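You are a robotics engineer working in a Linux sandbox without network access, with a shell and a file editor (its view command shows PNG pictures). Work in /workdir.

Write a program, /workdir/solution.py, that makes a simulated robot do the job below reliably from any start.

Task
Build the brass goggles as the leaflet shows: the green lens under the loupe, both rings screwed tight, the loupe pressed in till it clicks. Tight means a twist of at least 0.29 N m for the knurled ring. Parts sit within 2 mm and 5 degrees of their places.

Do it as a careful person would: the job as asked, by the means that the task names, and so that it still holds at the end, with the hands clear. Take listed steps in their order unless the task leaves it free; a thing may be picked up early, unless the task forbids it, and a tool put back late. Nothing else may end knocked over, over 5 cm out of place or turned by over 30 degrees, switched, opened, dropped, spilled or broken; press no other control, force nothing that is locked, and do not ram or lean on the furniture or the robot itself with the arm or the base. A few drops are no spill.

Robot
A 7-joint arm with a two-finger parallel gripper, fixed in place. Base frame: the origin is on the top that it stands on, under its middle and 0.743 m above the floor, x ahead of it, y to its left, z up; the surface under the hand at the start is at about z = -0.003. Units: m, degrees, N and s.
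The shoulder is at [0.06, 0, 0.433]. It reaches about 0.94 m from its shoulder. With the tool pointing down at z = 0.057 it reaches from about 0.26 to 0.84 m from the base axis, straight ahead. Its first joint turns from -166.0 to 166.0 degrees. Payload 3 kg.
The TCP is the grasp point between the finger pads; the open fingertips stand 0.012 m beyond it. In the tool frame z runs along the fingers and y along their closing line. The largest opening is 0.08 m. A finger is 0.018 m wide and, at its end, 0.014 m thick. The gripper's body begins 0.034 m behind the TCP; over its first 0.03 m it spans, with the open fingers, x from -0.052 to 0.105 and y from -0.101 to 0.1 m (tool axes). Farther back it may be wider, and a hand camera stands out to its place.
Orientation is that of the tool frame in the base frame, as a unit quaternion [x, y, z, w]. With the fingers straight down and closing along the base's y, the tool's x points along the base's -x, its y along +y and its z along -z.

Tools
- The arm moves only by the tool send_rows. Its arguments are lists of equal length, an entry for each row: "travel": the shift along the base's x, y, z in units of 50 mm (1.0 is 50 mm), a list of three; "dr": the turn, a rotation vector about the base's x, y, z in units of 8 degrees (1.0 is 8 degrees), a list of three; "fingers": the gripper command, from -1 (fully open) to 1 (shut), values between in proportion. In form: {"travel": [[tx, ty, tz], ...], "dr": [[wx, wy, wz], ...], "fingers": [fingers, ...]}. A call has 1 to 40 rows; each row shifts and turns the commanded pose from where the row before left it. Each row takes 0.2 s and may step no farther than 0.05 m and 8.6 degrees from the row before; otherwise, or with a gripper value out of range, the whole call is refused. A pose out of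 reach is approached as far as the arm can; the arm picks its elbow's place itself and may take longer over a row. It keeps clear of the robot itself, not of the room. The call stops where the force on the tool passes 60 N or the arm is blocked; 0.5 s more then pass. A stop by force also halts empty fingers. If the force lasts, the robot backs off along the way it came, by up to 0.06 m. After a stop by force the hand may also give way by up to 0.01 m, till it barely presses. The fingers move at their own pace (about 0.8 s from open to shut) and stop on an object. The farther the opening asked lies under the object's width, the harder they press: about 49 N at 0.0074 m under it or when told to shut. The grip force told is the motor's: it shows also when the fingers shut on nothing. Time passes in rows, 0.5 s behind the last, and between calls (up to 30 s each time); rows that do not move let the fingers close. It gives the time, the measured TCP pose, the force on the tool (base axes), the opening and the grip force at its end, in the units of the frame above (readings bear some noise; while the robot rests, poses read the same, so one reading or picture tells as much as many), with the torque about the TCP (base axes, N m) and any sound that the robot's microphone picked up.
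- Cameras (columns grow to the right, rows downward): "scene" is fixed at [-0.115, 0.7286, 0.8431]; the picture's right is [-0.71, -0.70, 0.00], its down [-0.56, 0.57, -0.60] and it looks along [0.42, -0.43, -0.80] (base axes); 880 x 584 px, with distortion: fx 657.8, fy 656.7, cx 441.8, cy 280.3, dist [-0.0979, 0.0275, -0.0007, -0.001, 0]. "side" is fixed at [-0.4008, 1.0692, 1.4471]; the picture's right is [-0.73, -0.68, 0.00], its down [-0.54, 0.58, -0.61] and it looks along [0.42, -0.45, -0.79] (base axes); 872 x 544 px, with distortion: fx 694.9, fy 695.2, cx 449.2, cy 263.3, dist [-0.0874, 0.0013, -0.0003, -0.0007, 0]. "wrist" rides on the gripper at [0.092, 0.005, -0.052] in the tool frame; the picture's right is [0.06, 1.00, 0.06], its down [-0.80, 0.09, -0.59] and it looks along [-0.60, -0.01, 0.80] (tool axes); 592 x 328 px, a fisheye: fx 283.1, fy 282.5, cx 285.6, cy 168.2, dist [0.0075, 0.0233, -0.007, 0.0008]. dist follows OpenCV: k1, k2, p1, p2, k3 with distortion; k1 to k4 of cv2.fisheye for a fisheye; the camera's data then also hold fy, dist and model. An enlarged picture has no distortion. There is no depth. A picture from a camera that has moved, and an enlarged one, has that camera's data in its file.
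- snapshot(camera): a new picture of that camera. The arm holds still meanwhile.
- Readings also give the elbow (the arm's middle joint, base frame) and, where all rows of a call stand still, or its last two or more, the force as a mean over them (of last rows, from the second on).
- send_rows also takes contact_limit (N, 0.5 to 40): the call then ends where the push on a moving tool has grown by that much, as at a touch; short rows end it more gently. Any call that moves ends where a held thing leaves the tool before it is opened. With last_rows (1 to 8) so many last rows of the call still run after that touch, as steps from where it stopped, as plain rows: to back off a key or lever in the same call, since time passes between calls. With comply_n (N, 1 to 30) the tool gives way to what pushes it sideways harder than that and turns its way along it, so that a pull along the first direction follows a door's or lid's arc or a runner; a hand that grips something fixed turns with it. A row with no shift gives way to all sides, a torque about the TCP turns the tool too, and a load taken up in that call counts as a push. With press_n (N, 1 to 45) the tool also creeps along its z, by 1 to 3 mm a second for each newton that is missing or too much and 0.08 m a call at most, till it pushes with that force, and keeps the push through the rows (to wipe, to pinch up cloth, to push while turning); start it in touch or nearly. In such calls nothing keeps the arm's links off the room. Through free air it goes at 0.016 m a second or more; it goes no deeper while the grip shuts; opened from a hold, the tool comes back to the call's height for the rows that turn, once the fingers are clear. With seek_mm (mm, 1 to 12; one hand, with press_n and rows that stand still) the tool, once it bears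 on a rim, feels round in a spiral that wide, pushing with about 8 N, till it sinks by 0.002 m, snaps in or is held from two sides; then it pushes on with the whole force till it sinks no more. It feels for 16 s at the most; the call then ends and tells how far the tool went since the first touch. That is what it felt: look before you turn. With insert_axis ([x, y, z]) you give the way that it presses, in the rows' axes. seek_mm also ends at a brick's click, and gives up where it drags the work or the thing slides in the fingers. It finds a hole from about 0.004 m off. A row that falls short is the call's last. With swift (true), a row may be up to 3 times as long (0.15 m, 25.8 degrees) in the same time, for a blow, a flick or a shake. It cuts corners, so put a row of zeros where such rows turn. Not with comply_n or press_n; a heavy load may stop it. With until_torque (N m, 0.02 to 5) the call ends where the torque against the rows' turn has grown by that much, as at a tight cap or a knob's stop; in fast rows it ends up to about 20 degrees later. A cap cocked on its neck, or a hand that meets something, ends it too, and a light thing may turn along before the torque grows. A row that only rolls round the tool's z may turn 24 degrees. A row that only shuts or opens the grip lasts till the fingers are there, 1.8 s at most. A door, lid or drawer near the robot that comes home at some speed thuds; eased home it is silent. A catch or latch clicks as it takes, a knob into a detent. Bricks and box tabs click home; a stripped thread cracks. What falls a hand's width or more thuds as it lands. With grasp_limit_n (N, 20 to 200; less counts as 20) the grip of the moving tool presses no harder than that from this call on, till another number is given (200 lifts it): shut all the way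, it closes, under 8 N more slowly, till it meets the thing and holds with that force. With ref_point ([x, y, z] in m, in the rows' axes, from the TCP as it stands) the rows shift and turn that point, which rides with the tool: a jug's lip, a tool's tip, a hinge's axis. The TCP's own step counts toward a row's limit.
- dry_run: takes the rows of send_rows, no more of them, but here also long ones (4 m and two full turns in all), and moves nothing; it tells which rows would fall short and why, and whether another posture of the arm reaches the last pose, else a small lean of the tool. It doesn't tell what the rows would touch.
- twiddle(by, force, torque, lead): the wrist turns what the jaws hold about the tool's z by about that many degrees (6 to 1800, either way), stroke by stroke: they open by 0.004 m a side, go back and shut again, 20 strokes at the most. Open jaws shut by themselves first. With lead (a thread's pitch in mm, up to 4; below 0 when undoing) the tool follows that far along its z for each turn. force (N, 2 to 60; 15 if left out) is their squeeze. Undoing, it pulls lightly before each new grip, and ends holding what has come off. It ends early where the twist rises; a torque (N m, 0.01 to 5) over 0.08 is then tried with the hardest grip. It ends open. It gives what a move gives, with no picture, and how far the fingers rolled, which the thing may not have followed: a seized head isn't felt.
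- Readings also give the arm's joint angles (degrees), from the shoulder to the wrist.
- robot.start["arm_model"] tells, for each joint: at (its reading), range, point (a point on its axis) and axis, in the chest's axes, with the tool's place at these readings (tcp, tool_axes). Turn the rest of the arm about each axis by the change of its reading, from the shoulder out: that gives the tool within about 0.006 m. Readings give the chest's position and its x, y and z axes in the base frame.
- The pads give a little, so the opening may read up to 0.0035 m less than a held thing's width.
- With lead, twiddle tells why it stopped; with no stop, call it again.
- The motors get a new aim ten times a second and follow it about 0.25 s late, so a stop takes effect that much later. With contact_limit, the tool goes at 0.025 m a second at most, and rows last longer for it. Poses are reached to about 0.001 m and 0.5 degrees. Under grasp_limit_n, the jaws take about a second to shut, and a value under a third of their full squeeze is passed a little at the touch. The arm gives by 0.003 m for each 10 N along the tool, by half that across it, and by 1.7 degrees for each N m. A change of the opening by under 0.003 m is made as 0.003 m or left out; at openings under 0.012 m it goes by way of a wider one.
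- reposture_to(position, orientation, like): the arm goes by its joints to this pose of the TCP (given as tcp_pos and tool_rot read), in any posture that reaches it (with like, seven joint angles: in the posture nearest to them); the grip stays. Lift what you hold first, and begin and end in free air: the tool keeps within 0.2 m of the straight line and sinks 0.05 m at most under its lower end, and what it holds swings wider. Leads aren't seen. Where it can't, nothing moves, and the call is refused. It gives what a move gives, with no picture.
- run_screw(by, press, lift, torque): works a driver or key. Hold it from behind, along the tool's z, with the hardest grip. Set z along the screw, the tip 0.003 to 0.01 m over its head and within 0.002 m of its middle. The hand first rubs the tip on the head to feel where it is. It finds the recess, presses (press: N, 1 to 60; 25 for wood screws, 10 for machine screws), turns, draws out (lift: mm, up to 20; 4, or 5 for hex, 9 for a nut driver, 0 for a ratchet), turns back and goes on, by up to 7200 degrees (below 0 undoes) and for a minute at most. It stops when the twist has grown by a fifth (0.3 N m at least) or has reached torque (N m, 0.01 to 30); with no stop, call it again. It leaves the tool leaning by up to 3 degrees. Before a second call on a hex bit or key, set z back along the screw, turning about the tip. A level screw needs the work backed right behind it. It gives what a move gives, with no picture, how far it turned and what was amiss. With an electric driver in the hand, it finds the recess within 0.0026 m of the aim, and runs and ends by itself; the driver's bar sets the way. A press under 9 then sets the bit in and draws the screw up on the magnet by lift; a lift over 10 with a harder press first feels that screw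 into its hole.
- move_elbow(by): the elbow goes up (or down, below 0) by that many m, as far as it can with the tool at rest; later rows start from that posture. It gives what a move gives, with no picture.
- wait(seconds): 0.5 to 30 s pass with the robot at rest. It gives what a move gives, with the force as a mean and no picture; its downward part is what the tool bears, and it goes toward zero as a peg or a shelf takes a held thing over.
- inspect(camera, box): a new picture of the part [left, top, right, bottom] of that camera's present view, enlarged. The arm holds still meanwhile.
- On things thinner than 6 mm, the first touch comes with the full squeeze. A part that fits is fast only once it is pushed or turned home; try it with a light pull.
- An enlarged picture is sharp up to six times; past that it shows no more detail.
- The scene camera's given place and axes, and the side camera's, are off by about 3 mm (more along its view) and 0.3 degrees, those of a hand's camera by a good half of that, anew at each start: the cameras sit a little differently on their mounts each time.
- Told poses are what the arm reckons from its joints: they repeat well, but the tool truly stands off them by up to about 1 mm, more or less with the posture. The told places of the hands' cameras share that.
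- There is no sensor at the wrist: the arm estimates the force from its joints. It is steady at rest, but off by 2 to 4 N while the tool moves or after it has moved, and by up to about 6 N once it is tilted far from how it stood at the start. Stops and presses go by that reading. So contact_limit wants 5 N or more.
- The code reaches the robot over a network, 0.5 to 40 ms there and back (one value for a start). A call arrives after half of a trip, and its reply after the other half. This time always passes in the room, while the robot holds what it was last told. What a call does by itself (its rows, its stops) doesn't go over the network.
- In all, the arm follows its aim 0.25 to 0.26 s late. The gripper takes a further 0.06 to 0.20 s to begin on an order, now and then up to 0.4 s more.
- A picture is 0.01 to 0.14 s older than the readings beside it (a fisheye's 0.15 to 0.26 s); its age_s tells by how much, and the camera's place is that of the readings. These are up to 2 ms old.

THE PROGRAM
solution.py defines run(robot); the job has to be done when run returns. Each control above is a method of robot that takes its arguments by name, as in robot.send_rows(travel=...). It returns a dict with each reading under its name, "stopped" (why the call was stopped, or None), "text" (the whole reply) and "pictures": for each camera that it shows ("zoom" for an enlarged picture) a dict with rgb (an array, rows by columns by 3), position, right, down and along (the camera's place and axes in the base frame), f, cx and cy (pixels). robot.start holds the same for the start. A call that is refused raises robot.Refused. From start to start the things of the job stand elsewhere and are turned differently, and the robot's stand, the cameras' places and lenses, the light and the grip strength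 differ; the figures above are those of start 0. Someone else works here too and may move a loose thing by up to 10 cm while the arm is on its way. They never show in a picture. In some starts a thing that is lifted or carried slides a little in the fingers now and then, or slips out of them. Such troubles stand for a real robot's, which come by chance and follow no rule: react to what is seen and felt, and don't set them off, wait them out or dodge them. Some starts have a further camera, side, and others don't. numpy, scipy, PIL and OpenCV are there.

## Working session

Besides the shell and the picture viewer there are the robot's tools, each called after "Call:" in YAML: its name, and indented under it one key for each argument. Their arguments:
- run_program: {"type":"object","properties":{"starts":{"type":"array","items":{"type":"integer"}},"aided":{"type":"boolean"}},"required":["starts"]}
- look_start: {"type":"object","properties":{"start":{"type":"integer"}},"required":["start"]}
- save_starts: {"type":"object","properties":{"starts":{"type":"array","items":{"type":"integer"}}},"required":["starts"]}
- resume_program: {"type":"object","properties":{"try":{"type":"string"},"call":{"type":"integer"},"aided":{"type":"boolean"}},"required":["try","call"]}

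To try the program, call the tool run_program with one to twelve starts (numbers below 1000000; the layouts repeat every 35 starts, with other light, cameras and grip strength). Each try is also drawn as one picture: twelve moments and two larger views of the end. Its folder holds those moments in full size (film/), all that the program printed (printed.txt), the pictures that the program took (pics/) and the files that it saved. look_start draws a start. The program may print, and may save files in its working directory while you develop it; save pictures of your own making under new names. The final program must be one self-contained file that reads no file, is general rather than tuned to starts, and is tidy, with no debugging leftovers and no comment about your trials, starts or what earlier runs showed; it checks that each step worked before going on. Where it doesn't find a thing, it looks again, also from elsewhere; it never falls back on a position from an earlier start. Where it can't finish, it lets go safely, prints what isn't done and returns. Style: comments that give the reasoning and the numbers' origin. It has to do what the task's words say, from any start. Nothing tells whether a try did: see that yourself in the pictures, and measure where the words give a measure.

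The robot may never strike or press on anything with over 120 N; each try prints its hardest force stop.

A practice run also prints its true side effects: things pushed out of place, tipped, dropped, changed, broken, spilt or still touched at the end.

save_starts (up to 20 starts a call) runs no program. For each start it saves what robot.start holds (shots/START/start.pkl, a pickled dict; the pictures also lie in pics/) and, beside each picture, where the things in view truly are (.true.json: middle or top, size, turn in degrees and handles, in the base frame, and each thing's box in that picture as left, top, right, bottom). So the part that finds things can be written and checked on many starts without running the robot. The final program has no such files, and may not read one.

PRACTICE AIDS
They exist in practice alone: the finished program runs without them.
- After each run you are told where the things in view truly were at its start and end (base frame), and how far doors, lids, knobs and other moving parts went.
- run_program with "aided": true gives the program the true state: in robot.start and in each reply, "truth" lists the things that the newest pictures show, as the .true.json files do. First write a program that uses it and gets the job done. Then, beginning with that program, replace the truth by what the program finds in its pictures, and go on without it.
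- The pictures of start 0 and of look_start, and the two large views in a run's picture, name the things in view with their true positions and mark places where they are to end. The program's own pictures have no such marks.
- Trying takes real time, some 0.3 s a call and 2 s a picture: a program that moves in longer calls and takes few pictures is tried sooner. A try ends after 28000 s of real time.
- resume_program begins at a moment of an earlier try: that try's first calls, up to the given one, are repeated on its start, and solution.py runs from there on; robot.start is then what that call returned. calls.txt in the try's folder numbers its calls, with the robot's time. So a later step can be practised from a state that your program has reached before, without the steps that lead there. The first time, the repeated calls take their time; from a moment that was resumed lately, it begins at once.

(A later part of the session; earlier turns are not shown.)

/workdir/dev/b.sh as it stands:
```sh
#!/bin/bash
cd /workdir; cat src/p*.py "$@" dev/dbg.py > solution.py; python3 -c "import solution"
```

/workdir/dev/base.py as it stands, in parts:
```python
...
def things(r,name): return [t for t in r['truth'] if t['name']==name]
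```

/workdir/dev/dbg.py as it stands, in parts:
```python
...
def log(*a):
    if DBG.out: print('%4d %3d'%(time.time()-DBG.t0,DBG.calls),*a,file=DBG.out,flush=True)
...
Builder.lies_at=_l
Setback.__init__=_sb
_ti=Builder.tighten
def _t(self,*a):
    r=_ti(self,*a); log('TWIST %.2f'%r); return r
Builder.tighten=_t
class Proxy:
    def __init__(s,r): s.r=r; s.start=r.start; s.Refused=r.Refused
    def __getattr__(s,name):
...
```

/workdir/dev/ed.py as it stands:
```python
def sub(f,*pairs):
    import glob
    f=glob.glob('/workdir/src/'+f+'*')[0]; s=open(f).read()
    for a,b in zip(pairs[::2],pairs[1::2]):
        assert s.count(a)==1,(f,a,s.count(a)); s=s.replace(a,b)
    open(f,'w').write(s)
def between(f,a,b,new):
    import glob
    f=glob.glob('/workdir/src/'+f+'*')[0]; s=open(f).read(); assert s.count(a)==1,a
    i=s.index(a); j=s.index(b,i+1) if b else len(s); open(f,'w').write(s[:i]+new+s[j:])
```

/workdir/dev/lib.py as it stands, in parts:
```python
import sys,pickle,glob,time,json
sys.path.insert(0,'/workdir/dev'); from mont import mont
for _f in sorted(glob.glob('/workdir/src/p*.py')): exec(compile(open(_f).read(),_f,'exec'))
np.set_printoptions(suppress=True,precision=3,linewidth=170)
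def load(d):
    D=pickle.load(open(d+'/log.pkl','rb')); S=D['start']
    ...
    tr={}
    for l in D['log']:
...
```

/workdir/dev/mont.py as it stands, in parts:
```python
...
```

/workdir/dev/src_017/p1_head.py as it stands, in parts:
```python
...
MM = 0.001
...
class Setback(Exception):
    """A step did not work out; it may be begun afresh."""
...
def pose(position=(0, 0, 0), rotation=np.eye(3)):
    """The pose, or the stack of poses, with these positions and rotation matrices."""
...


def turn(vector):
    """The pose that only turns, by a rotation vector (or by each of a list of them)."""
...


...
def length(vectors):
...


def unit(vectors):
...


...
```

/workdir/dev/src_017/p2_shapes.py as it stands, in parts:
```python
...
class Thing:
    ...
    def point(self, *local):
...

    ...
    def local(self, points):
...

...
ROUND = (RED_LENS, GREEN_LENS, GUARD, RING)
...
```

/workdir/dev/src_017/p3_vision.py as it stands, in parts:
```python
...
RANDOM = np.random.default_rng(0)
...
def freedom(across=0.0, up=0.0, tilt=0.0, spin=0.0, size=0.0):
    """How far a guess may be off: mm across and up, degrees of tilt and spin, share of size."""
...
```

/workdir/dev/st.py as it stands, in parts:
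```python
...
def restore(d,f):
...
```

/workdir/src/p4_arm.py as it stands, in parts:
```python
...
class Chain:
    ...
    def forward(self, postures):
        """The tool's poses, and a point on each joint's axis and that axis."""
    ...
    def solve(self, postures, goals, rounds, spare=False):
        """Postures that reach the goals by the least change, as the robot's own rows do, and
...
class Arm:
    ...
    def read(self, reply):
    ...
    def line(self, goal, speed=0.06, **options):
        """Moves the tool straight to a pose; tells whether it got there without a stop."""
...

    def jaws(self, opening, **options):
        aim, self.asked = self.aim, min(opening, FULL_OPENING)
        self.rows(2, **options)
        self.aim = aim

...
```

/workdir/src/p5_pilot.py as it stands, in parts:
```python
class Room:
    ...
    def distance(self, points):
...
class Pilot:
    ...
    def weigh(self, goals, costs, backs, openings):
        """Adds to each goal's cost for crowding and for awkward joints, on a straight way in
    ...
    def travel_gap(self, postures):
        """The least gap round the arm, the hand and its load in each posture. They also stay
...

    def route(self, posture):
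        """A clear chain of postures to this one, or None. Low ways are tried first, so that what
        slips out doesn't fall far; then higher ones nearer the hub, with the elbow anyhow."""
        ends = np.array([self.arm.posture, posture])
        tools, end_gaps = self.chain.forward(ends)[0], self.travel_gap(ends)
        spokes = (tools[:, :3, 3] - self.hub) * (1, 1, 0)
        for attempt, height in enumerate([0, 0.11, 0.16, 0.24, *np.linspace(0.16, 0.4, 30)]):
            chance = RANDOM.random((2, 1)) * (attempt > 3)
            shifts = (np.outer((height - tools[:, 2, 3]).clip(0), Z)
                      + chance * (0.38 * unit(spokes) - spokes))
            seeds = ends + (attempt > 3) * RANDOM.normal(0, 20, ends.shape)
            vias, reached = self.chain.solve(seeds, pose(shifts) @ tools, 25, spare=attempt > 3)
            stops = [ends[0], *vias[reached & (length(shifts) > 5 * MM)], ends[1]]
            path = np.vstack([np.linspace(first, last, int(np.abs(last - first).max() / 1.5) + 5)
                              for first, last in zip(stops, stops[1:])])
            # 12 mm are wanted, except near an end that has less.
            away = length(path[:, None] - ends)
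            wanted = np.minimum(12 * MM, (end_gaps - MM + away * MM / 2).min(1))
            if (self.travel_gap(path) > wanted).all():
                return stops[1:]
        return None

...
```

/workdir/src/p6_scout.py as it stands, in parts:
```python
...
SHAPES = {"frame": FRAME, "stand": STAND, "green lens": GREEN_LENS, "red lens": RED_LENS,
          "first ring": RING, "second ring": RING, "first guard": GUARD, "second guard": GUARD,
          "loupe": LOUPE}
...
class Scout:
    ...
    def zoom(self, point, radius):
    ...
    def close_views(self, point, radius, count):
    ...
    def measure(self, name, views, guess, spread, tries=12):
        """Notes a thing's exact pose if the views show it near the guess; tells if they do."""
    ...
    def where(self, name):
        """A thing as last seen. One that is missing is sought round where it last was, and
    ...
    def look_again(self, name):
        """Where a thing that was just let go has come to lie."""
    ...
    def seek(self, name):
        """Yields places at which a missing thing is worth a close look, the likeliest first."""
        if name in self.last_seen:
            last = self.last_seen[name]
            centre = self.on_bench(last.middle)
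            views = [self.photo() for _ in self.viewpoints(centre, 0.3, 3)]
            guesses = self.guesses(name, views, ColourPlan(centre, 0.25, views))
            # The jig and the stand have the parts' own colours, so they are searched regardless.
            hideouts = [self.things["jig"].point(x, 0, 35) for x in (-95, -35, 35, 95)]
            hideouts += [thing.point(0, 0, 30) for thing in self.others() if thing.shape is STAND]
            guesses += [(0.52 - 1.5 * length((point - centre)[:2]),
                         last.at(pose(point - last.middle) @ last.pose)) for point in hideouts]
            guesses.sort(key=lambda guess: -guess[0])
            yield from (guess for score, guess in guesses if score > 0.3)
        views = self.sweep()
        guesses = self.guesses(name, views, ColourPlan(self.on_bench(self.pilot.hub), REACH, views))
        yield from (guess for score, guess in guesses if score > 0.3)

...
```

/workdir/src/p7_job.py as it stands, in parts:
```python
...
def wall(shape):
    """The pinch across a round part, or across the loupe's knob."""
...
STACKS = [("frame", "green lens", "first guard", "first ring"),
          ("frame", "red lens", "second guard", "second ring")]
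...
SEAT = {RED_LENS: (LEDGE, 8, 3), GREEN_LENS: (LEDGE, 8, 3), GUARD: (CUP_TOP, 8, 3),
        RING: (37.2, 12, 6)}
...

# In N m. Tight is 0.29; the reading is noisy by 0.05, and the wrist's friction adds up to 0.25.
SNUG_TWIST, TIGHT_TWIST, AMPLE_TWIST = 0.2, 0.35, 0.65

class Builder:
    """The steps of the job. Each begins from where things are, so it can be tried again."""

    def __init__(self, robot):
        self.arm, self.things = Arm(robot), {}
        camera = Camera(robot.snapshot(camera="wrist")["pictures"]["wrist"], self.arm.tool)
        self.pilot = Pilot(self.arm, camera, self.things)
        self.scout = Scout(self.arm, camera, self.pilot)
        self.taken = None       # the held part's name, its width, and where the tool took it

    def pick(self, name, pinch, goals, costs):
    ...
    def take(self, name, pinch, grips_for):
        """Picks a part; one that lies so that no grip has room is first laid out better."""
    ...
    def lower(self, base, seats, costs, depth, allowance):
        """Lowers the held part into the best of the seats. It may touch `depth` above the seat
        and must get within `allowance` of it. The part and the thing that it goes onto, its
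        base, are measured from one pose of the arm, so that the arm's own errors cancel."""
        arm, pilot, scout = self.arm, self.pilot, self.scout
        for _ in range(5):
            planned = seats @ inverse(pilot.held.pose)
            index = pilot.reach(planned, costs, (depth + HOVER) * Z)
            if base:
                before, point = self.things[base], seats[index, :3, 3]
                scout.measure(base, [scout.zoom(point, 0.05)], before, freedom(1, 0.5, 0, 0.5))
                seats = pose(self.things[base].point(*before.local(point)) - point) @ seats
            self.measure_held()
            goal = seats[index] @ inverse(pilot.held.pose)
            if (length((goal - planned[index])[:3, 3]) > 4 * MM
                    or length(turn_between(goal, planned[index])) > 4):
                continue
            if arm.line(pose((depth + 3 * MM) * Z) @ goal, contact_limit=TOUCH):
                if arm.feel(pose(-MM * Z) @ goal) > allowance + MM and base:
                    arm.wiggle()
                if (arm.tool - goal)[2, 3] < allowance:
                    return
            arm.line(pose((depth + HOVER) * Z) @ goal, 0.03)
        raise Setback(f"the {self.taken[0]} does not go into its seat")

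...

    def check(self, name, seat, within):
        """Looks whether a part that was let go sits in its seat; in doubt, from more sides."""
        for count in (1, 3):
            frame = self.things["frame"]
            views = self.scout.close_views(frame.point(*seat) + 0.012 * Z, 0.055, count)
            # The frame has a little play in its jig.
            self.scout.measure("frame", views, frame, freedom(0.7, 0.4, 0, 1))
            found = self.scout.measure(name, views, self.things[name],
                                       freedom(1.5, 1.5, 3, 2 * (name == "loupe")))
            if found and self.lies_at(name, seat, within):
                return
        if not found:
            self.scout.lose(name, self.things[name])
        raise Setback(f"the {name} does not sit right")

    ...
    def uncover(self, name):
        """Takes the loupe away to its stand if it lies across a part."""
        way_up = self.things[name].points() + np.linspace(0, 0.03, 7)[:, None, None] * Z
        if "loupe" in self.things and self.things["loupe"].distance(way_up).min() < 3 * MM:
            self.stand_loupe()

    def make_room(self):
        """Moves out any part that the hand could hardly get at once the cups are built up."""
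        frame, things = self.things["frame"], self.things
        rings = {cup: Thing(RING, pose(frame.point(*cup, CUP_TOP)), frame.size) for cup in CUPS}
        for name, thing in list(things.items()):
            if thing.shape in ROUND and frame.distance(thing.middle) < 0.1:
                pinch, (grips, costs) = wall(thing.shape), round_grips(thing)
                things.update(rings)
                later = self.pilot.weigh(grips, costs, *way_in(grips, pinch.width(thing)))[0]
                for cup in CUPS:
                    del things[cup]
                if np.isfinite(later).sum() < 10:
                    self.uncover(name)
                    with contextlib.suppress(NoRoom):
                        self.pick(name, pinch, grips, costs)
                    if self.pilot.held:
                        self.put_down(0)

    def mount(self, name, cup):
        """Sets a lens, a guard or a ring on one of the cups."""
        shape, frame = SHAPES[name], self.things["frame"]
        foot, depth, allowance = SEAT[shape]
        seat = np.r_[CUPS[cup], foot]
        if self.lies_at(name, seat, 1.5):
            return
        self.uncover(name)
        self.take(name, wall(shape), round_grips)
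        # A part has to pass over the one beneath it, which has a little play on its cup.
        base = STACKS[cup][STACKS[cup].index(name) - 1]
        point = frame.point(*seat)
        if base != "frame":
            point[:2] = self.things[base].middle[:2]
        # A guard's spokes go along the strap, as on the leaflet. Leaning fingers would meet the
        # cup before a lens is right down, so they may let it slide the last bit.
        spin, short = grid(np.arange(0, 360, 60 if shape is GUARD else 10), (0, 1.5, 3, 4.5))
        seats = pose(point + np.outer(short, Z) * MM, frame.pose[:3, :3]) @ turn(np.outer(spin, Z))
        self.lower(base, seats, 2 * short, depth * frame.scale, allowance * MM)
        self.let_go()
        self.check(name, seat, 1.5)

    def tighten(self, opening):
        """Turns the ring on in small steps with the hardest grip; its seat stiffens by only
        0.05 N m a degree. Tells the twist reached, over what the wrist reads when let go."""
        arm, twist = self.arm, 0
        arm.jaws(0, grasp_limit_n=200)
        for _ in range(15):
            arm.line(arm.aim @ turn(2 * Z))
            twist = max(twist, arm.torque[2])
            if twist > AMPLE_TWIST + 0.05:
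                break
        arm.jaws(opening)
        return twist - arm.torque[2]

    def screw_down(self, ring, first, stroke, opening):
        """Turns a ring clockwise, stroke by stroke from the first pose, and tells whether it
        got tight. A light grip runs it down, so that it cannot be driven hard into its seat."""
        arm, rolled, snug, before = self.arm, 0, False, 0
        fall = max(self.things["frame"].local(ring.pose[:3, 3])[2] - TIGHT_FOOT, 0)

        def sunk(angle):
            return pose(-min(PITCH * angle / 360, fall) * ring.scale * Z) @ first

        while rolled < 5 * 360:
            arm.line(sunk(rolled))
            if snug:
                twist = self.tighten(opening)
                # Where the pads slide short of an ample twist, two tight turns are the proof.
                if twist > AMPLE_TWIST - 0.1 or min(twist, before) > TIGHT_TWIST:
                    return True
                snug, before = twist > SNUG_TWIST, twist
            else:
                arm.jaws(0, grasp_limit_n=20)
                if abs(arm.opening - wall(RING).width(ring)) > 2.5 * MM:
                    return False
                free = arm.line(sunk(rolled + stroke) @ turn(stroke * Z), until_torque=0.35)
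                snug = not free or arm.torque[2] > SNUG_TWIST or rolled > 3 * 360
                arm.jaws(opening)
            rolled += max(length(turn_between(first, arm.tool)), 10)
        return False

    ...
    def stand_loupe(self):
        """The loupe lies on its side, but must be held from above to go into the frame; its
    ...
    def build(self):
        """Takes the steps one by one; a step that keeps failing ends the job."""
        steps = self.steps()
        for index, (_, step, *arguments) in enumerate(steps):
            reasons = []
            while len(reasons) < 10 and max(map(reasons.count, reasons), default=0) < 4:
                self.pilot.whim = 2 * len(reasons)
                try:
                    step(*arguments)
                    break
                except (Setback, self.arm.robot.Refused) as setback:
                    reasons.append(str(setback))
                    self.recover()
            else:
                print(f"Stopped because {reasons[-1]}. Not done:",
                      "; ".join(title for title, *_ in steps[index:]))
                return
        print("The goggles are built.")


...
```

```bash
cd /workdir && python3 - <<'E'
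exec(open('/workdir/dev/ed.py').read())
between('p5','    def route(self, posture):','            stops = [ends[0], *vias','''    def route(self, posture):
        """A clear chain of postures to this one, or None. Low ways are tried first, so that what
        slips out doesn't fall far; then ever wilder ones: higher, nearer the hub, with more
        stops and with the elbow anyhow."""
        ends = np.array([self.arm.posture, posture])
        end_gaps = self.travel_gap(ends)
        ways = [(2, 0, 0), (2, 0.11, 0), (4, 0.11, 0), (2, 0.16, 0), (4, 0.16, 0), (2, 0.24, 0)]
        for count, height, wild in ways + [(4, 0.11, wild) for wild in np.linspace(0.3, 1, 30)]:
            seeds = np.linspace(*ends, count)
            tools = self.chain.forward(seeds)[0]
            spokes = (tools[:, :3, 3] - self.hub) * (1, 1, 0)
            higher, inward = wild * RANDOM.random((2, count, 1))
            shifts = ((height + 0.3 * higher - tools[:, 2, 3:]).clip(0) * Z
                      + inward * (0.38 * unit(spokes) - spokes))
            vias, reached = self.chain.solve(RANDOM.normal(seeds, 15 * wild), pose(shifts) @ tools,
                                             25, spare=wild > 0.6)
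''')
between('p7','# In N m. Tight is 0.29','\n\nclass Builder','''# In N m. Tight is 0.29; a reading scatters by 0.1, and the wrist's friction adds up to 0.25.
SNUG_TWIST, TIGHT_TWIST, AMPLE_TWIST = 0.22, 0.36, 0.55
''')
between('p7','    def tighten(self, opening):','    def screw_down','''    def tighten(self, opening):
        """Turns the ring on in small steps with the hardest grip; its seat stiffens by only
        0.05 N m a degree. Tells the twist reached, over what the wrist reads when it turns
        nothing; only the mean of three steps counts, or one less twice its scatter."""
        arm = self.arm
        idle = np.mean([arm.roll(1) for _ in range(5)])
        arm.jaws(0, grasp_limit_n=200)
        twists, reached = [0, 0], 0
        while reached < AMPLE_TWIST and len(twists) < 16:
            twists.append(arm.roll(2) - idle)
            reached = max(reached, np.mean(twists[-3:]), twists[-1] - 0.2)
        arm.jaws(opening)
        return reached

''')
sub('p7','if twist > AMPLE_TWIST - 0.1 or min','if twist >= AMPLE_TWIST or min')
sub('p4','''    def jaws(self''','''    def roll(self, angle):
        """Turns the downward tool clockwise; tells the torque against that."""
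        self.line(self.aim @ turn(angle * Z))
        return self.torque[2]

    def jaws(self''')
E
cat > dev/w3.py <<'E'
exec(open('/workdir/dev/st.py').read())
for d,f in (('022_start151','sb382'),('022_start151','sb420'),('022_start151','sb458'),('016_start3','sb132')):
    B,S=restore('runs/'+d,f+'.pkl'); P=B.pilot
    c,q=P.weigh(*S['weigh'])
    for k in range(3):
        t=time.time(); r=P.route(q[c.argmin()]); print(d,f,r and (P.chain.forward(np.array(r))[0][:,2,3]/MM).round(),'%.1fs'%(time.time()-t))
E
python3 dev/w3.py
```

```text
022_start151 sb382 [110. 110. 110. 110.  89.] 0.1s
022_start151 sb382 [110. 110. 110. 110.  89.] 0.1s
022_start151 sb382 [110. 110. 110. 110.  89.] 0.1s
022_start151 sb420 [110. 110. 110. 110.  88.] 0.1s
022_start151 sb420 [110. 110. 110. 110.  88.] 0.1s
022_start151 sb420 [110. 110. 110. 110.  88.] 0.1s
022_start151 sb458 [110. 110. 110. 110.  90.] 0.1s
022_start151 sb458 [110. 110. 110. 110.  90.] 0.1s
022_start151 sb458 [110. 110. 110. 110.  90.] 0.1s
016_start3 sb132 [221. 228. 159. 134.  80.] 0.4s
016_start3 sb132 [114. 185. 175. 146.  80.] 0.3s
016_start3 sb132 [160. 192. 186. 114.  80.] 0.4s
```

```bash
cd /workdir; dev/b.sh
```

```text
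(no output)
```

Call:
run_program:
  starts: [157,158,159,160,161,162,163,164,165,166]

```text
start 157: the program ran to its end; ended at 853 s after 481 calls; force stops 0; side effects: none; picture: runs/023_start157/film.png
truly, at the start (base frame, m): red lens middle [0.261, -0.157, 0.003], turned 94.0 degrees; lens guard middle [0.586, 0.053, 0.001], turned -150.0 degrees; green lens middle [0.539, -0.011, 0.003], turned 149.0 degrees; lens guard middle [0.408, 0.346, 0.001], turned 140.0 degrees; knurled ring middle [0.44, 0.216, 0.005], turned 27.0 degrees; knurled ring middle [0.374, -0.056, 0.005], turned 172.0 degrees; clip-on loupe middle [0.279, -0.084, 0.006], turned -50.0 degrees; leaflet middle [0.67, -0.114, 0.128], turned -137.0 degrees; goggle frame middle [0.508, 0.125, 0.019], turned -137.0 degrees; gold filament spool middle [0.323, -0.437, 0.029], turned -112.0 degrees; rivet box middle [0.152, -0.241, 0.02], turned -50.0 degrees
truly, at the end (base frame, m): red lens middle [0.533, 0.152, 0.032], turned -139.0 degrees; lens guard middle [0.533, 0.152, 0.037], turned -133.0 degrees; green lens middle [0.48, 0.104, 0.032], turned 161.0 degrees; lens guard middle [0.48, 0.104, 0.037], turned 102.0 degrees; knurled ring middle [0.48, 0.104, 0.036], turned 151.0 degrees; knurled ring middle [0.533, 0.152, 0.036], turned -152.0 degrees; clip-on loupe middle [0.479, 0.091, 0.039], turned -138.0 degrees; goggle frame middle [0.508, 0.126, 0.019], turned -138.0 degrees; leaflet middle [0.67, -0.114, 0.128], turned -137.0 degrees
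The goggles are built.

start 158: the program ran to its end; ended at 831 s after 456 calls; force stops 0; side effects: none; picture: runs/023_start158/film.png
truly, at the start (base frame, m): red lens middle [0.388, 0.456, 0.003], turned 47.0 degrees; lens guard middle [0.195, 0.485, 0.001], turned 89.0 degrees; green lens middle [0.311, 0.609, 0.003], turned 125.0 degrees; lens guard middle [0.335, -0.089, 0.001], turned 93.0 degrees; knurled ring middle [0.404, 0.232, 0.005], turned 93.0 degrees; knurled ring middle [0.111, 0.283, 0.005], turned 21.0 degrees; clip-on loupe middle [0.283, 0.089, 0.006], turned 59.0 degrees; leaflet middle [0.575, 0.233, 0.138], turned -90.0 degrees; goggle frame middle [0.275, 0.278, 0.021], turned -88.0 degrees
truly, at the end (base frame, m): red lens middle [0.272, 0.319, 0.035], turned 50.0 degrees; lens guard middle [0.271, 0.319, 0.041], turned 27.0 degrees; green lens middle [0.272, 0.239, 0.035], turned 156.0 degrees; lens guard middle [0.272, 0.239, 0.041], turned 88.0 degrees; knurled ring middle [0.271, 0.319, 0.04], turned 138.0 degrees; knurled ring middle [0.272, 0.239, 0.04], turned 39.0 degrees; clip-on loupe middle [0.283, 0.23, 0.043], turned -92.0 degrees; goggle frame middle [0.275, 0.279, 0.021], turned -89.0 degrees; leaflet middle [0.575, 0.233, 0.138], turned -90.0 degrees
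The goggles are built.

start 159: the program ran to its end; ended at 918 s after 518 calls; force stops 0; side effects: none; picture: runs/023_start159/film.png
truly, at the start (base frame, m): red lens middle [0.315, 0.257, -0.001], turned 53.0 degrees; lens guard middle [0.187, 0.382, -0.003], turned -168.0 degrees; green lens middle [0.129, 0.596, -0.001], turned 108.0 degrees; lens guard middle [0.421, 0.378, -0.003], turned 31.0 degrees; knurled ring middle [0.319, 0.749, 0.001], turned 101.0 degrees; knurled ring middle [0.318, 0.148, 0.001], turned 115.0 degrees; clip-on loupe middle [0.391, 0.22, 0.002], turned 54.0 degrees; goggle frame middle [0.291, 0.45, 0.016], turned -88.0 degrees; leaflet middle [0.573, 0.54, 0.116], turned -87.0 degrees
truly, at the end (base frame, m): red lens middle [0.287, 0.488, 0.029], turned 121.0 degrees; lens guard middle [0.289, 0.412, 0.035], turned -148.0 degrees; green lens middle [0.289, 0.412, 0.029], turned 67.0 degrees; lens guard middle [0.287, 0.488, 0.035], turned 31.0 degrees; knurled ring middle [0.288, 0.488, 0.034], turned -67.0 degrees; knurled ring middle [0.289, 0.412, 0.034], turned 82.0 degrees; clip-on loupe middle [0.299, 0.403, 0.037], turned -89.0 degrees; goggle frame middle [0.291, 0.45, 0.016], turned -89.0 degrees; leaflet middle [0.573, 0.54, 0.116], turned -87.0 degrees; offcut box middle [0.255, 0.932, 0.024], turned 15.0 degrees
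The goggles are built.

start 160: the program ran to its end; ended at 781 s after 426 calls; force stops 0; side effects: none; picture: runs/023_start160/film.png
truly, at the start (base frame, m): red lens middle [0.255, 0.613, 0.005], turned 125.0 degrees; lens guard middle [0.172, 0.735, 0.003], turned -99.0 degrees; green lens middle [0.295, 0.1, 0.005], turned 98.0 degrees; lens guard middle [0.374, 0.296, 0.003], turned -159.0 degrees; knurled ring middle [0.383, 0.734, 0.007], turned -15.0 degrees; knurled ring middle [0.297, 0.204, 0.007], turned 85.0 degrees; clip-on loupe middle [0.478, 0.211, 0.007], turned 95.0 degrees; goggle frame middle [0.337, 0.48, 0.023], turned -91.0 degrees
truly, at the end (base frame, m): red lens middle [0.334, 0.519, 0.036], turned 118.0 degrees; lens guard middle [0.334, 0.519, 0.042], turned -147.0 degrees; green lens middle [0.334, 0.441, 0.036], turned -154.0 degrees; lens guard middle [0.334, 0.441, 0.042], turned -91.0 degrees; knurled ring middle [0.334, 0.519, 0.04], turned -146.0 degrees; knurled ring middle [0.334, 0.441, 0.04], turned -113.0 degrees; clip-on loupe middle [0.344, 0.431, 0.044], turned -90.0 degrees; goggle frame middle [0.337, 0.48, 0.023], turned -90.0 degrees; leaflet middle [0.631, 0.451, 0.121], turned -89.0 degrees
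The goggles are built.

start 161: the program ran to its end; ended at 907 s after 492 calls; force stops 0; side effects: none; picture: runs/023_start161/film.png
truly, at the start (base frame, m): red lens middle [0.392, 0.685, 0.002], turned -32.0 degrees; lens guard middle [0.458, 0.559, 0.0], turned -16.0 degrees; green lens middle [0.268, 0.286, 0.002], turned 175.0 degrees; lens guard middle [0.461, 0.69, 0.0], turned -150.0 degrees; knurled ring middle [0.448, 0.495, 0.004], turned -58.0 degrees; knurled ring middle [0.271, 0.57, 0.004], turned -122.0 degrees; clip-on loupe middle [0.254, 0.472, 0.005], turned -61.0 degrees; goggle frame middle [0.361, 0.472, 0.019], turned -97.0 degrees
truly, at the end (base frame, m): red lens middle [0.362, 0.51, 0.032], turned -36.0 degrees; lens guard middle [0.363, 0.51, 0.037], turned -39.0 degrees; green lens middle [0.354, 0.436, 0.032], turned 161.0 degrees; lens guard middle [0.354, 0.435, 0.037], turned -156.0 degrees; knurled ring middle [0.362, 0.511, 0.036], turned 168.0 degrees; knurled ring middle [0.354, 0.436, 0.036], turned 8.0 degrees; clip-on loupe middle [0.362, 0.425, 0.04], turned -96.0 degrees; goggle frame middle [0.361, 0.473, 0.019], turned -97.0 degrees; leaflet middle [0.641, 0.476, 0.121], turned -93.0 degrees
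The goggles are built.

start 162: the program ran to its end; ended at 843 s after 491 calls; force stops 0; side effects: none; picture: runs/023_start162/film.png
truly, at the start (base frame, m): red lens middle [0.143, 0.405, 0.0], turned -6.0 degrees; lens guard middle [0.175, 0.354, -0.002], turned 30.0 degrees; green lens middle [0.39, 0.199, 0.0], turned -23.0 degrees; lens guard middle [0.092, 0.624, -0.002], turned 140.0 degrees; knurled ring middle [0.403, 0.631, 0.002], turned 176.0 degrees; knurled ring middle [0.367, 0.484, 0.002], turned 162.0 degrees; clip-on loupe middle [0.218, 0.151, 0.003], turned 178.0 degrees; goggle frame middle [0.259, 0.38, 0.017], turned -85.0 degrees; leaflet middle [0.57, 0.361, 0.123], turned -83.0 degrees
truly, at the end (base frame, m): red lens middle [0.253, 0.418, 0.03], turned -15.0 degrees; lens guard middle [0.259, 0.343, 0.035], turned 36.0 degrees; green lens middle [0.259, 0.343, 0.03], turned 15.0 degrees; lens guard middle [0.253, 0.417, 0.035], turned 100.0 degrees; knurled ring middle [0.253, 0.417, 0.034], turned -126.0 degrees; knurled ring middle [0.259, 0.342, 0.034], turned -156.0 degrees; clip-on loupe middle [0.269, 0.334, 0.037], turned -86.0 degrees; goggle frame middle [0.259, 0.38, 0.017], turned -85.0 degrees; leaflet middle [0.57, 0.361, 0.123], turned -83.0 degrees
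The goggles are built.

start 163: the program ran to its end; ended at 846 s after 469 calls; force stops 0; side effects: none; picture: runs/023_start163/film.png
truly, at the start (base frame, m): red lens middle [0.544, 0.141, 0.007], turned -155.0 degrees; lens guard middle [0.687, 0.341, 0.004], turned -144.0 degrees; green lens middle [0.504, 0.041, 0.007], turned 127.0 degrees; lens guard middle [0.626, 0.233, 0.004], turned -154.0 degrees; knurled ring middle [0.452, -0.081, 0.008], turned -114.0 degrees; knurled ring middle [0.407, 0.317, 0.008], turned -39.0 degrees; clip-on loupe middle [0.343, 0.215, 0.009], turned -58.0 degrees; gold filament spool middle [0.404, -0.305, 0.028], turned -121.0 degrees; rivet box middle [0.166, -0.209, 0.023], turned -39.0 degrees
truly, at the end (base frame, m): red lens middle [0.519, 0.232, 0.039], turned -146.0 degrees; lens guard middle [0.519, 0.233, 0.045], turned -76.0 degrees; green lens middle [0.465, 0.172, 0.039], turned 148.0 degrees; lens guard middle [0.465, 0.171, 0.045], turned -131.0 degrees; knurled ring middle [0.519, 0.233, 0.043], turned -133.0 degrees; knurled ring middle [0.465, 0.172, 0.043], turned -122.0 degrees; clip-on loupe middle [0.466, 0.158, 0.047], turned -131.0 degrees; goggle frame middle [0.494, 0.2, 0.025], turned -131.0 degrees; leaflet middle [0.719, 0.005, 0.141], turned -130.0 degrees
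The goggles are built.

start 164: the program ran to its end; ended at 968 s after 546 calls; force stops 0; side effects: none; picture: runs/023_start164/film.png
truly, at the start (base frame, m): red lens middle [0.566, 0.475, 0.008], turned -60.0 degrees; lens guard middle [0.761, 0.267, 0.005], turned 124.0 degrees; green lens middle [0.462, 0.038, 0.008], turned -70.0 degrees; lens guard middle [0.477, 0.266, 0.005], turned -151.0 degrees; knurled ring middle [0.634, 0.134, 0.009], turned 115.0 degrees; knurled ring middle [0.547, -0.071, 0.009], turned -58.0 degrees; clip-on loupe middle [0.362, -0.057, 0.01], turned -71.0 degrees; goggle frame middle [0.579, 0.192, 0.024], turned -133.0 degrees
truly, at the end (base frame, m): red lens middle [0.602, 0.22, 0.036], turned -87.0 degrees; lens guard middle [0.602, 0.22, 0.041], turned -75.0 degrees; green lens middle [0.552, 0.169, 0.036], turned -18.0 degrees; lens guard middle [0.552, 0.169, 0.041], turned -129.0 degrees; knurled ring middle [0.552, 0.169, 0.04], turned -111.0 degrees; knurled ring middle [0.602, 0.22, 0.04], turned 150.0 degrees; clip-on loupe middle [0.552, 0.156, 0.043], turned -134.0 degrees; goggle frame middle [0.579, 0.193, 0.024], turned -134.0 degrees; leaflet middle [0.825, 0.009, 0.126], turned -134.0 degrees
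The goggles are built.

start 165: the program ran to its end; ended at 793 s after 437 calls; force stops 0; side effects: none; picture: runs/023_start165/film.png
truly, at the start (base frame, m): red lens middle [0.629, 0.051, 0.003], turned -138.0 degrees; lens guard middle [0.51, -0.017, 0.001], turned 163.0 degrees; green lens middle [0.422, 0.172, 0.003], turned -146.0 degrees; lens guard middle [0.339, 0.01, 0.001], turned -31.0 degrees; knurled ring middle [0.746, 0.272, 0.005], turned -59.0 degrees; knurled ring middle [0.714, 0.119, 0.005], turned 78.0 degrees; clip-on loupe middle [0.297, 0.048, 0.006], turned -101.0 degrees; goggle frame middle [0.542, 0.12, 0.021], turned -132.0 degrees; leaflet middle [0.818, -0.027, 0.12], turned -134.0 degrees; rivet box middle [0.225, -0.288, 0.018], turned -50.0 degrees
truly, at the end (base frame, m): red lens middle [0.567, 0.151, 0.035], turned -126.0 degrees; lens guard middle [0.512, 0.091, 0.041], turned 168.0 degrees; green lens middle [0.512, 0.091, 0.035], turned -163.0 degrees; lens guard middle [0.567, 0.15, 0.041], turned 50.0 degrees; knurled ring middle [0.512, 0.091, 0.04], turned 32.0 degrees; knurled ring middle [0.567, 0.151, 0.04], turned -149.0 degrees; clip-on loupe middle [0.513, 0.077, 0.044], turned -132.0 degrees; goggle frame middle [0.542, 0.119, 0.021], turned -132.0 degrees; leaflet middle [0.818, -0.027, 0.12], turned -134.0 degrees
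The goggles are built.

start 166: the program ran to its end; ended at 859 s after 471 calls; force stops 0; side effects: none; picture: runs/023_start166/film.png
truly, at the start (base frame, m): red lens middle [0.18, 0.697, -0.001], turned 110.0 degrees; lens guard middle [0.39, -0.011, -0.003], turned 19.0 degrees; green lens middle [0.168, 0.303, -0.001], turned -64.0 degrees; lens guard middle [0.233, 0.059, -0.003], turned 117.0 degrees; knurled ring middle [0.38, 0.238, 0.001], turned 126.0 degrees; knurled ring middle [0.384, 0.423, 0.001], turned -152.0 degrees; clip-on loupe middle [0.29, 0.076, 0.002], turned -121.0 degrees; leaflet middle [0.575, 0.384, 0.128], turned -87.0 degrees; gold filament spool middle [0.605, -0.137, 0.025], turned -129.0 degrees; rivet box middle [0.355, -0.149, 0.017], turned -7.0 degrees; goggle frame middle [0.28, 0.367, 0.016], turned -87.0 degrees
truly, at the end (base frame, m): red lens middle [0.275, 0.405, 0.029], turned 93.0 degrees; lens guard middle [0.28, 0.33, 0.034], turned 100.0 degrees; green lens middle [0.28, 0.33, 0.029], turned 4.0 degrees; lens guard middle [0.274, 0.405, 0.034], turned -99.0 degrees; knurled ring middle [0.279, 0.33, 0.033], turned -70.0 degrees; knurled ring middle [0.274, 0.405, 0.033], turned 2.0 degrees; clip-on loupe middle [0.289, 0.322, 0.036], turned -87.0 degrees; goggle frame middle [0.28, 0.368, 0.016], turned -86.0 degrees; leaflet middle [0.575, 0.384, 0.128], turned -87.0 degrees
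The goggles are built.
```

```bash
cd /workdir; cp -r src dev/src_023; python3 dev/sum.py 023; python3 dev/tw.py runs/023* | tr -s '\n' | sed -E 's/ 1?[0-9]+°-?[0-9]+!?//g' | cut -c1-150
```

```text
023_start157 OK 1668s miss1 low [0.6, 0.7] T0.56 [@284 second ring is no longer where it was] T0.60 [@387 noroom] LAY@387 PUT@399 snap@471(0.7) rss276 cpu295
023_start158 OK 1647s miss3 low [0.76, 0.79] T0.57 T0.59 [@355 noroom] LAY@355 PUT@365 snap@447(5.4) rss279 cpu268
023_start159 OK 1801s miss0 low [0.55, 0.6] T0.60 @300 second ring [-1. 0.9 -1.9] tilt0.4 T0.40 T0.50 @395 second ring [-1.4 1. -1.6] tilt1.6 [@404 noroom] LAY@404 PUT@414 snap@510(27.8) rss268 cpu284
023_start160 OK 1394s miss1 low [0.77, 0.78] T0.69 [@257 noroom] LAY@257 PUT@268 T0.67 snap@418(16.6) rss275 cpu285
023_start161 OK 1797s miss0 low [0.78, 0.79] [@202 part slipped out of the fingers] T0.57 T0.72 [@386 noroom] LAY@386 PUT@396 snap@484(9.1) rss272 cpu317
023_start162 OK 1751s miss0 low [0.55, 0.63] T0.02 T0.63 T0.00 T0.55 [@390 noroom] LAY@390 PUT@401 snap@483(11.7) rss268 cpu287
023_start163 OK 1714s miss0 low [0.57, 0.6] [@155 first guard has shifted] [@188 second guard has shifted] T0.70 T0.65 REF@417 snap@451(26.4) @458 loupe [2.4 0.3 0.9] tilt1.1 rss297 cpu296
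023_start164 OK 1849s miss0 low [0.55, 0.57] [@178 second guard has shifted] @234 first ring [ 0.4 -1.5 -0.8] tilt2.0 T0.06 T0.61 T0.59 @407 second ring [-1.1 -1.1 -2.1] tilt1.1 [@416 noroom] LAY@416 PUT@428 snap@529(34.0) @536 loupe [1.4 0.2 0.4] tilt0.6 rss263 cpu314
023_start165 OK 1630s miss1 low [0.72, 0.76] T0.62 T0.59 snap@429(12.3) rss286 cpu267
023_start166 OK 1769s miss2 low [0.75, 0.77] [@116 red lens has shifted] T0.68 @307 second ring [ 0.1 1.2 -2.7] tilt0.5 T0.56 [@360 noroom] LAY@360 PUT@371 SEEK@425 snap@463(24.8) rss257 cpu329

157 @209: z-1.1 [56N 1| 35 63 66 =0.56] z-0.8
157 @279:
157 @288: z-1.1 [56N 12| 28 45 49 33 56 68 73 =0.60] z-0.7
158 @198: z-0.3 [34N 0| 18 76 25 76 =0.57] z-0.1
158 @277: z-0.3 [34N 3| 51 82 =0.59] z-0.1
159 @185: z-0.9 [32N 6| -6 22 41 54 55 57 =0.60] z-1.
159 @272: z-1.9 z0.2 [33N 3| 33 28 24 25 14 32 39 40 44 31 20 18 5 23 =0.40] [33N -15| 20 15 -3 27 12 44 39 47 48 20 27 5 11 8 =0.50] z-1.6 z-0.3
160 @185: z-0.9 [51N 14| 66 82 89 =0.69] z-0.6
160 @257: z-0.9 [51N 2| 67 77 91 =0.67] z-0.8
161 @194:
161 @206: z0.2 [46N -5| 16 27 20 54 74 =0.57] z-1.
161 @307: z-0.1 [46N -9| 36 72 70 93 =0.72] z-0.6
162 @189: z-1.4 [33N 10| 3 -14 1 11 2 12 -1 -3 2 4 -2 5 -5 -1 =0.02] [33N -6| 28 30 23 33 43 57 68 =0.63] z-0.7
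162 @289: z-0.7 [33N 2| 0 -2 -11 -7 -9 -5 -4 -2 -7 -15 -19 -16 -1 0 =0.00] [33N -7| 10 14 1 9 37 41 51 60 =0.55] z-1.
163 @216: z0.2 [50N -6| 17 47 59 74 =0.70] z0.4
163 @293: z-0.3 [50N -7| 17 44 61 78 =0.65] z-0.5
164 @206: z-0.8 z0.1 [37N 9| 8 3 2 1 9 15 9 6 9 11 10 11 16 14 =0.06] [37N 2| 28 22 13 22 27 43 50 59 66 72 =0.61] z-0.9
164 @325: z-1.3 [37N 6| 39 47 42 32 36 53 65 70 74 =0.59] z-2.1 z-0.3
165 @244: z0.5 [39N -23| 11 23 47 64 =0.62] z-0.1
165 @325: z0.7 [39N -14| 28 56 37 =0.59] z-1.
166 @210: z-1.4 [37N -2| 55 61 56 =0.68] z-0.6
166 @282: z-2.7 z-0.9 [37N -15| 33 78 =0.56] z-0.5
```

```bash
cd /workdir && for d in runs/017* runs/022* runs/023*; do awk -v d=${d: -3} '/STEP/{s=$4} /MEAS False/{printf "%s@%s(%s) %s %s %s; ", d,$2,s,$5,$6,$7}' $d/out.txt; done | fold -w 200; echo; cat runs/017*/out.txt runs/022*/out.txt runs/023*/out.txt | awk '/MEAS True/{k=$NF; if(!(k in m)||$5<m[k])m[k]=$5; n[k]++; if($5<0.65)l[k]++} END{for(k in m)print k,m[k],n[k],l[k]}'
```

```text
108@553(stand_loupe) 0.47 frame ; 108@567(stand_loupe) 0.00 frame ; 109@87(survey) 0.44 loupe ; 109@461(stand_loupe) 0.00 frame ; 109@472(stand_loupe) 0.00 frame ; 110@97(survey) 0.40 loupe ; 110@444(
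mount) 0.47 frame ; 136@105(mount) 0.13 green lens; 140@99(survey) 0.14 loupe ; 140@116(survey) 0.45 loupe ; 140@445(mount) 0.50 frame ; 141@82(survey) 0.27 loupe ; 142@417(mount) 0.52 second guard; 1
47@95(survey) 0.37 loupe ; 151@288(mount) 0.50 frame ; 153@371(fit_loupe) 0.12 loupe ; 155@279(mount) 0.40 frame ; 261@481(mount) 0.50 frame ; 261@564(put_down) 0.00 frame ; 157@284(mount) 0.02 second
 ring; 158@227(mount) 0.47 frame ; 158@307(mount) 0.53 frame ; 158@355(mount) 0.50 frame ; 160@360(put_down) 0.50 frame ; 165@353(mount) 0.50 frame ; 166@450(put_down) 0.00 frame ; 166@470(put_down) 0
.00 frame ; 
guard 0.62 196 1
stand 0.82 70 
loupe 0.58 227 2
ring 0.69 198 
frame 0.55 361 18
lens 0.60 190 1
```

```bash
cd /workdir && for p in "023_start158 355" "023_start165 353" "023_start160 360" "022_start142 417"; do set -- $p; awk -v c=$2 '$2==c && /FIT/{print $3,$4,$5,$6}' runs/$1/out.txt | head -1; done; f(){ n=$(awk -v c=$2 '$2==c && /FIT/{print substr($3,5)}' runs/$1/out.txt | head -1); printf "runs/$1/f%03d_0.jpg" $n; }; python3 dev/mont.py my/m.jpg 2 560 $(f 023_start158 355) $(f 023_start165 353) $(f 023_start160 360) $(f 022_start142 417)
```

```text
FIT#60 0.50 goggle frame
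FIT#62 0.50 goggle frame
FIT#66 0.50 goggle frame
FIT#71 0.51 lens guard
```

View /workdir/my/m.jpg

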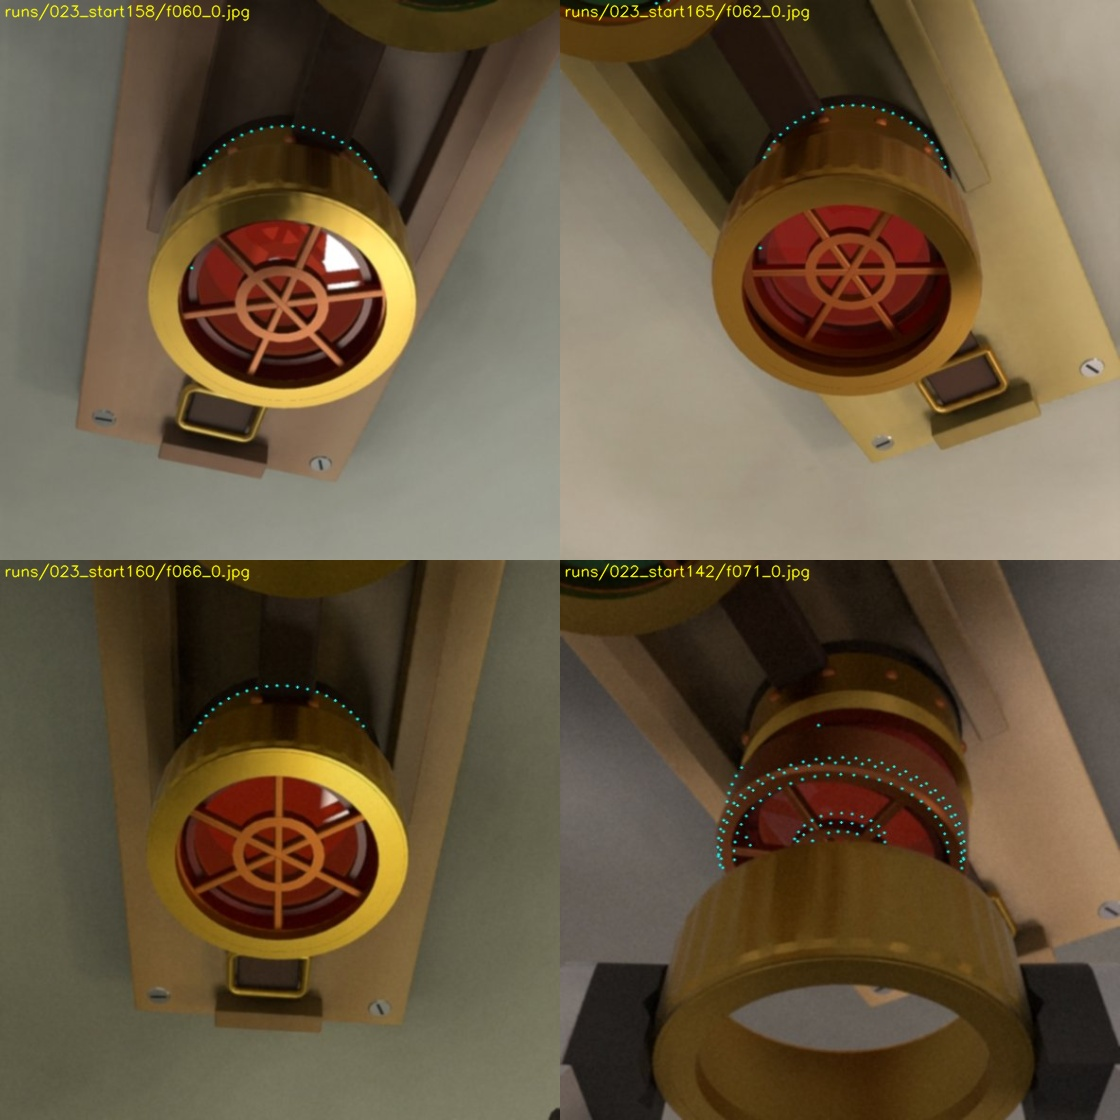

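```bash
cd /workdir && diff -r src dev/src_023 && python3 - <<'E'
exec(open('/workdir/dev/ed.py').read())
sub('p7','''        arm, pilot, scout = self.arm, self.pilot, self.scout
        for _ in range(5):
''','''        arm, pilot, scout = self.arm, self.pilot, self.scout
        sure = base == "frame"      # the rings may hide the frame, but its jig keeps it in place
        for _ in range(6):
''','''                scout.measure(base, [scout.zoom(point, 0.05)], before, freedom(1, 0.5, 0, 0.5))
                seats = pose(self.things[base].point(*before.local(point)) - point) @ seats
''','''                view = scout.zoom(point, 0.05)
                doubt = not (scout.measure(base, [view], before, freedom(1.5, 0.5, 0, 0.5)) or sure)
                if doubt and length(scout.look_again(base).middle - before.middle) > 5 * MM:
                    raise Setback(f"the {base} has shifted")
                seats = pose(self.things[base].point(*before.local(point)) - point) @ seats
                if doubt:
                    sure = True
                    continue
''')
between('p7','    def check(self, name, seat, within):','            found = self.scout.measure(name, views','''    def view_seat(self, seat, count):
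        """Close views of a point of the frame. They also tell how the frame lies now, for it
        has a little play in its jig."""
        frame = self.things["frame"]
        views = self.scout.close_views(frame.point(*seat) + 0.012 * Z, 0.055, count)
        self.scout.measure("frame", views, frame, freedom(1, 0.4, 0, 1))
        return views

    def check(self, name, seat, within):
        """Looks whether a part that was let go sits in its seat; in doubt, from more sides."""
        for count in (2, 4):
            views = self.view_seat(seat, count)
''')
sub('p7','''        shape, frame = SHAPES[name], self.things["frame"]
        foot, depth, allowance = SEAT[shape]
''','''        shape, base = SHAPES[name], STACKS[cup][STACKS[cup].index(name) - 1]
        foot, depth, allowance = SEAT[shape]
''','''        self.uncover(name)
        self.take(name, wall(shape), round_grips)
''','''        if base != "frame":
            self.mount(base, cup)       # in case it has come off again
        self.uncover(name)
        self.take(name, wall(shape), round_grips)
''','''        base = STACKS[cup][STACKS[cup].index(name) - 1]
        point''','''        frame = self.things["frame"]
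        point''','''            self.stand_loupe()
            seats =''','''            self.stand_loupe()
            self.view_seat(seat, 3)
            seats =''',
'''        for name, thing in list(things.items()):
            if thing.shape in ROUND and frame.distance(thing.middle) < 0.1:
''','''        for name in STACKS[0][1:] + STACKS[1][1:]:
            thing = self.scout.where(name)
            if frame.distance(thing.middle) < 0.1:
''','''                except (Setback, self.arm.robot.Refused) as setback:
''','''                except Exception as setback:    # whatever it was, the hand must come free safely
''')
sub('p6','''            hideouts = [self.things["jig"].point(x, 0, 35) for x in (-95, -35, 35, 95)]
''','''            hideouts = [last.middle]
            hideouts += [self.things["jig"].point(x, 0, 35) for x in (-95, -35, 35, 95)]
''')
s=open('/workdir/dev/dbg.py').read()
s=s.replace("Setback.__init__=_sb","""Setback.__init__=_sb
_rec=Builder.recover
def _rc(self):
    e=sys.exc_info()[1]
    if not isinstance(e,Setback): log('BUG',traceback.format_exc())
    return _rec(self)
Builder.recover=_rc""")
open('/workdir/dev/dbg.py','w').write(s)
E
dev/b.sh; awk 'length>100{print FILENAME":"FNR": "length}' src/p*.py
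```

```text
src/p7_job.py:388: 102
src/p7_job.py:394: 101
```

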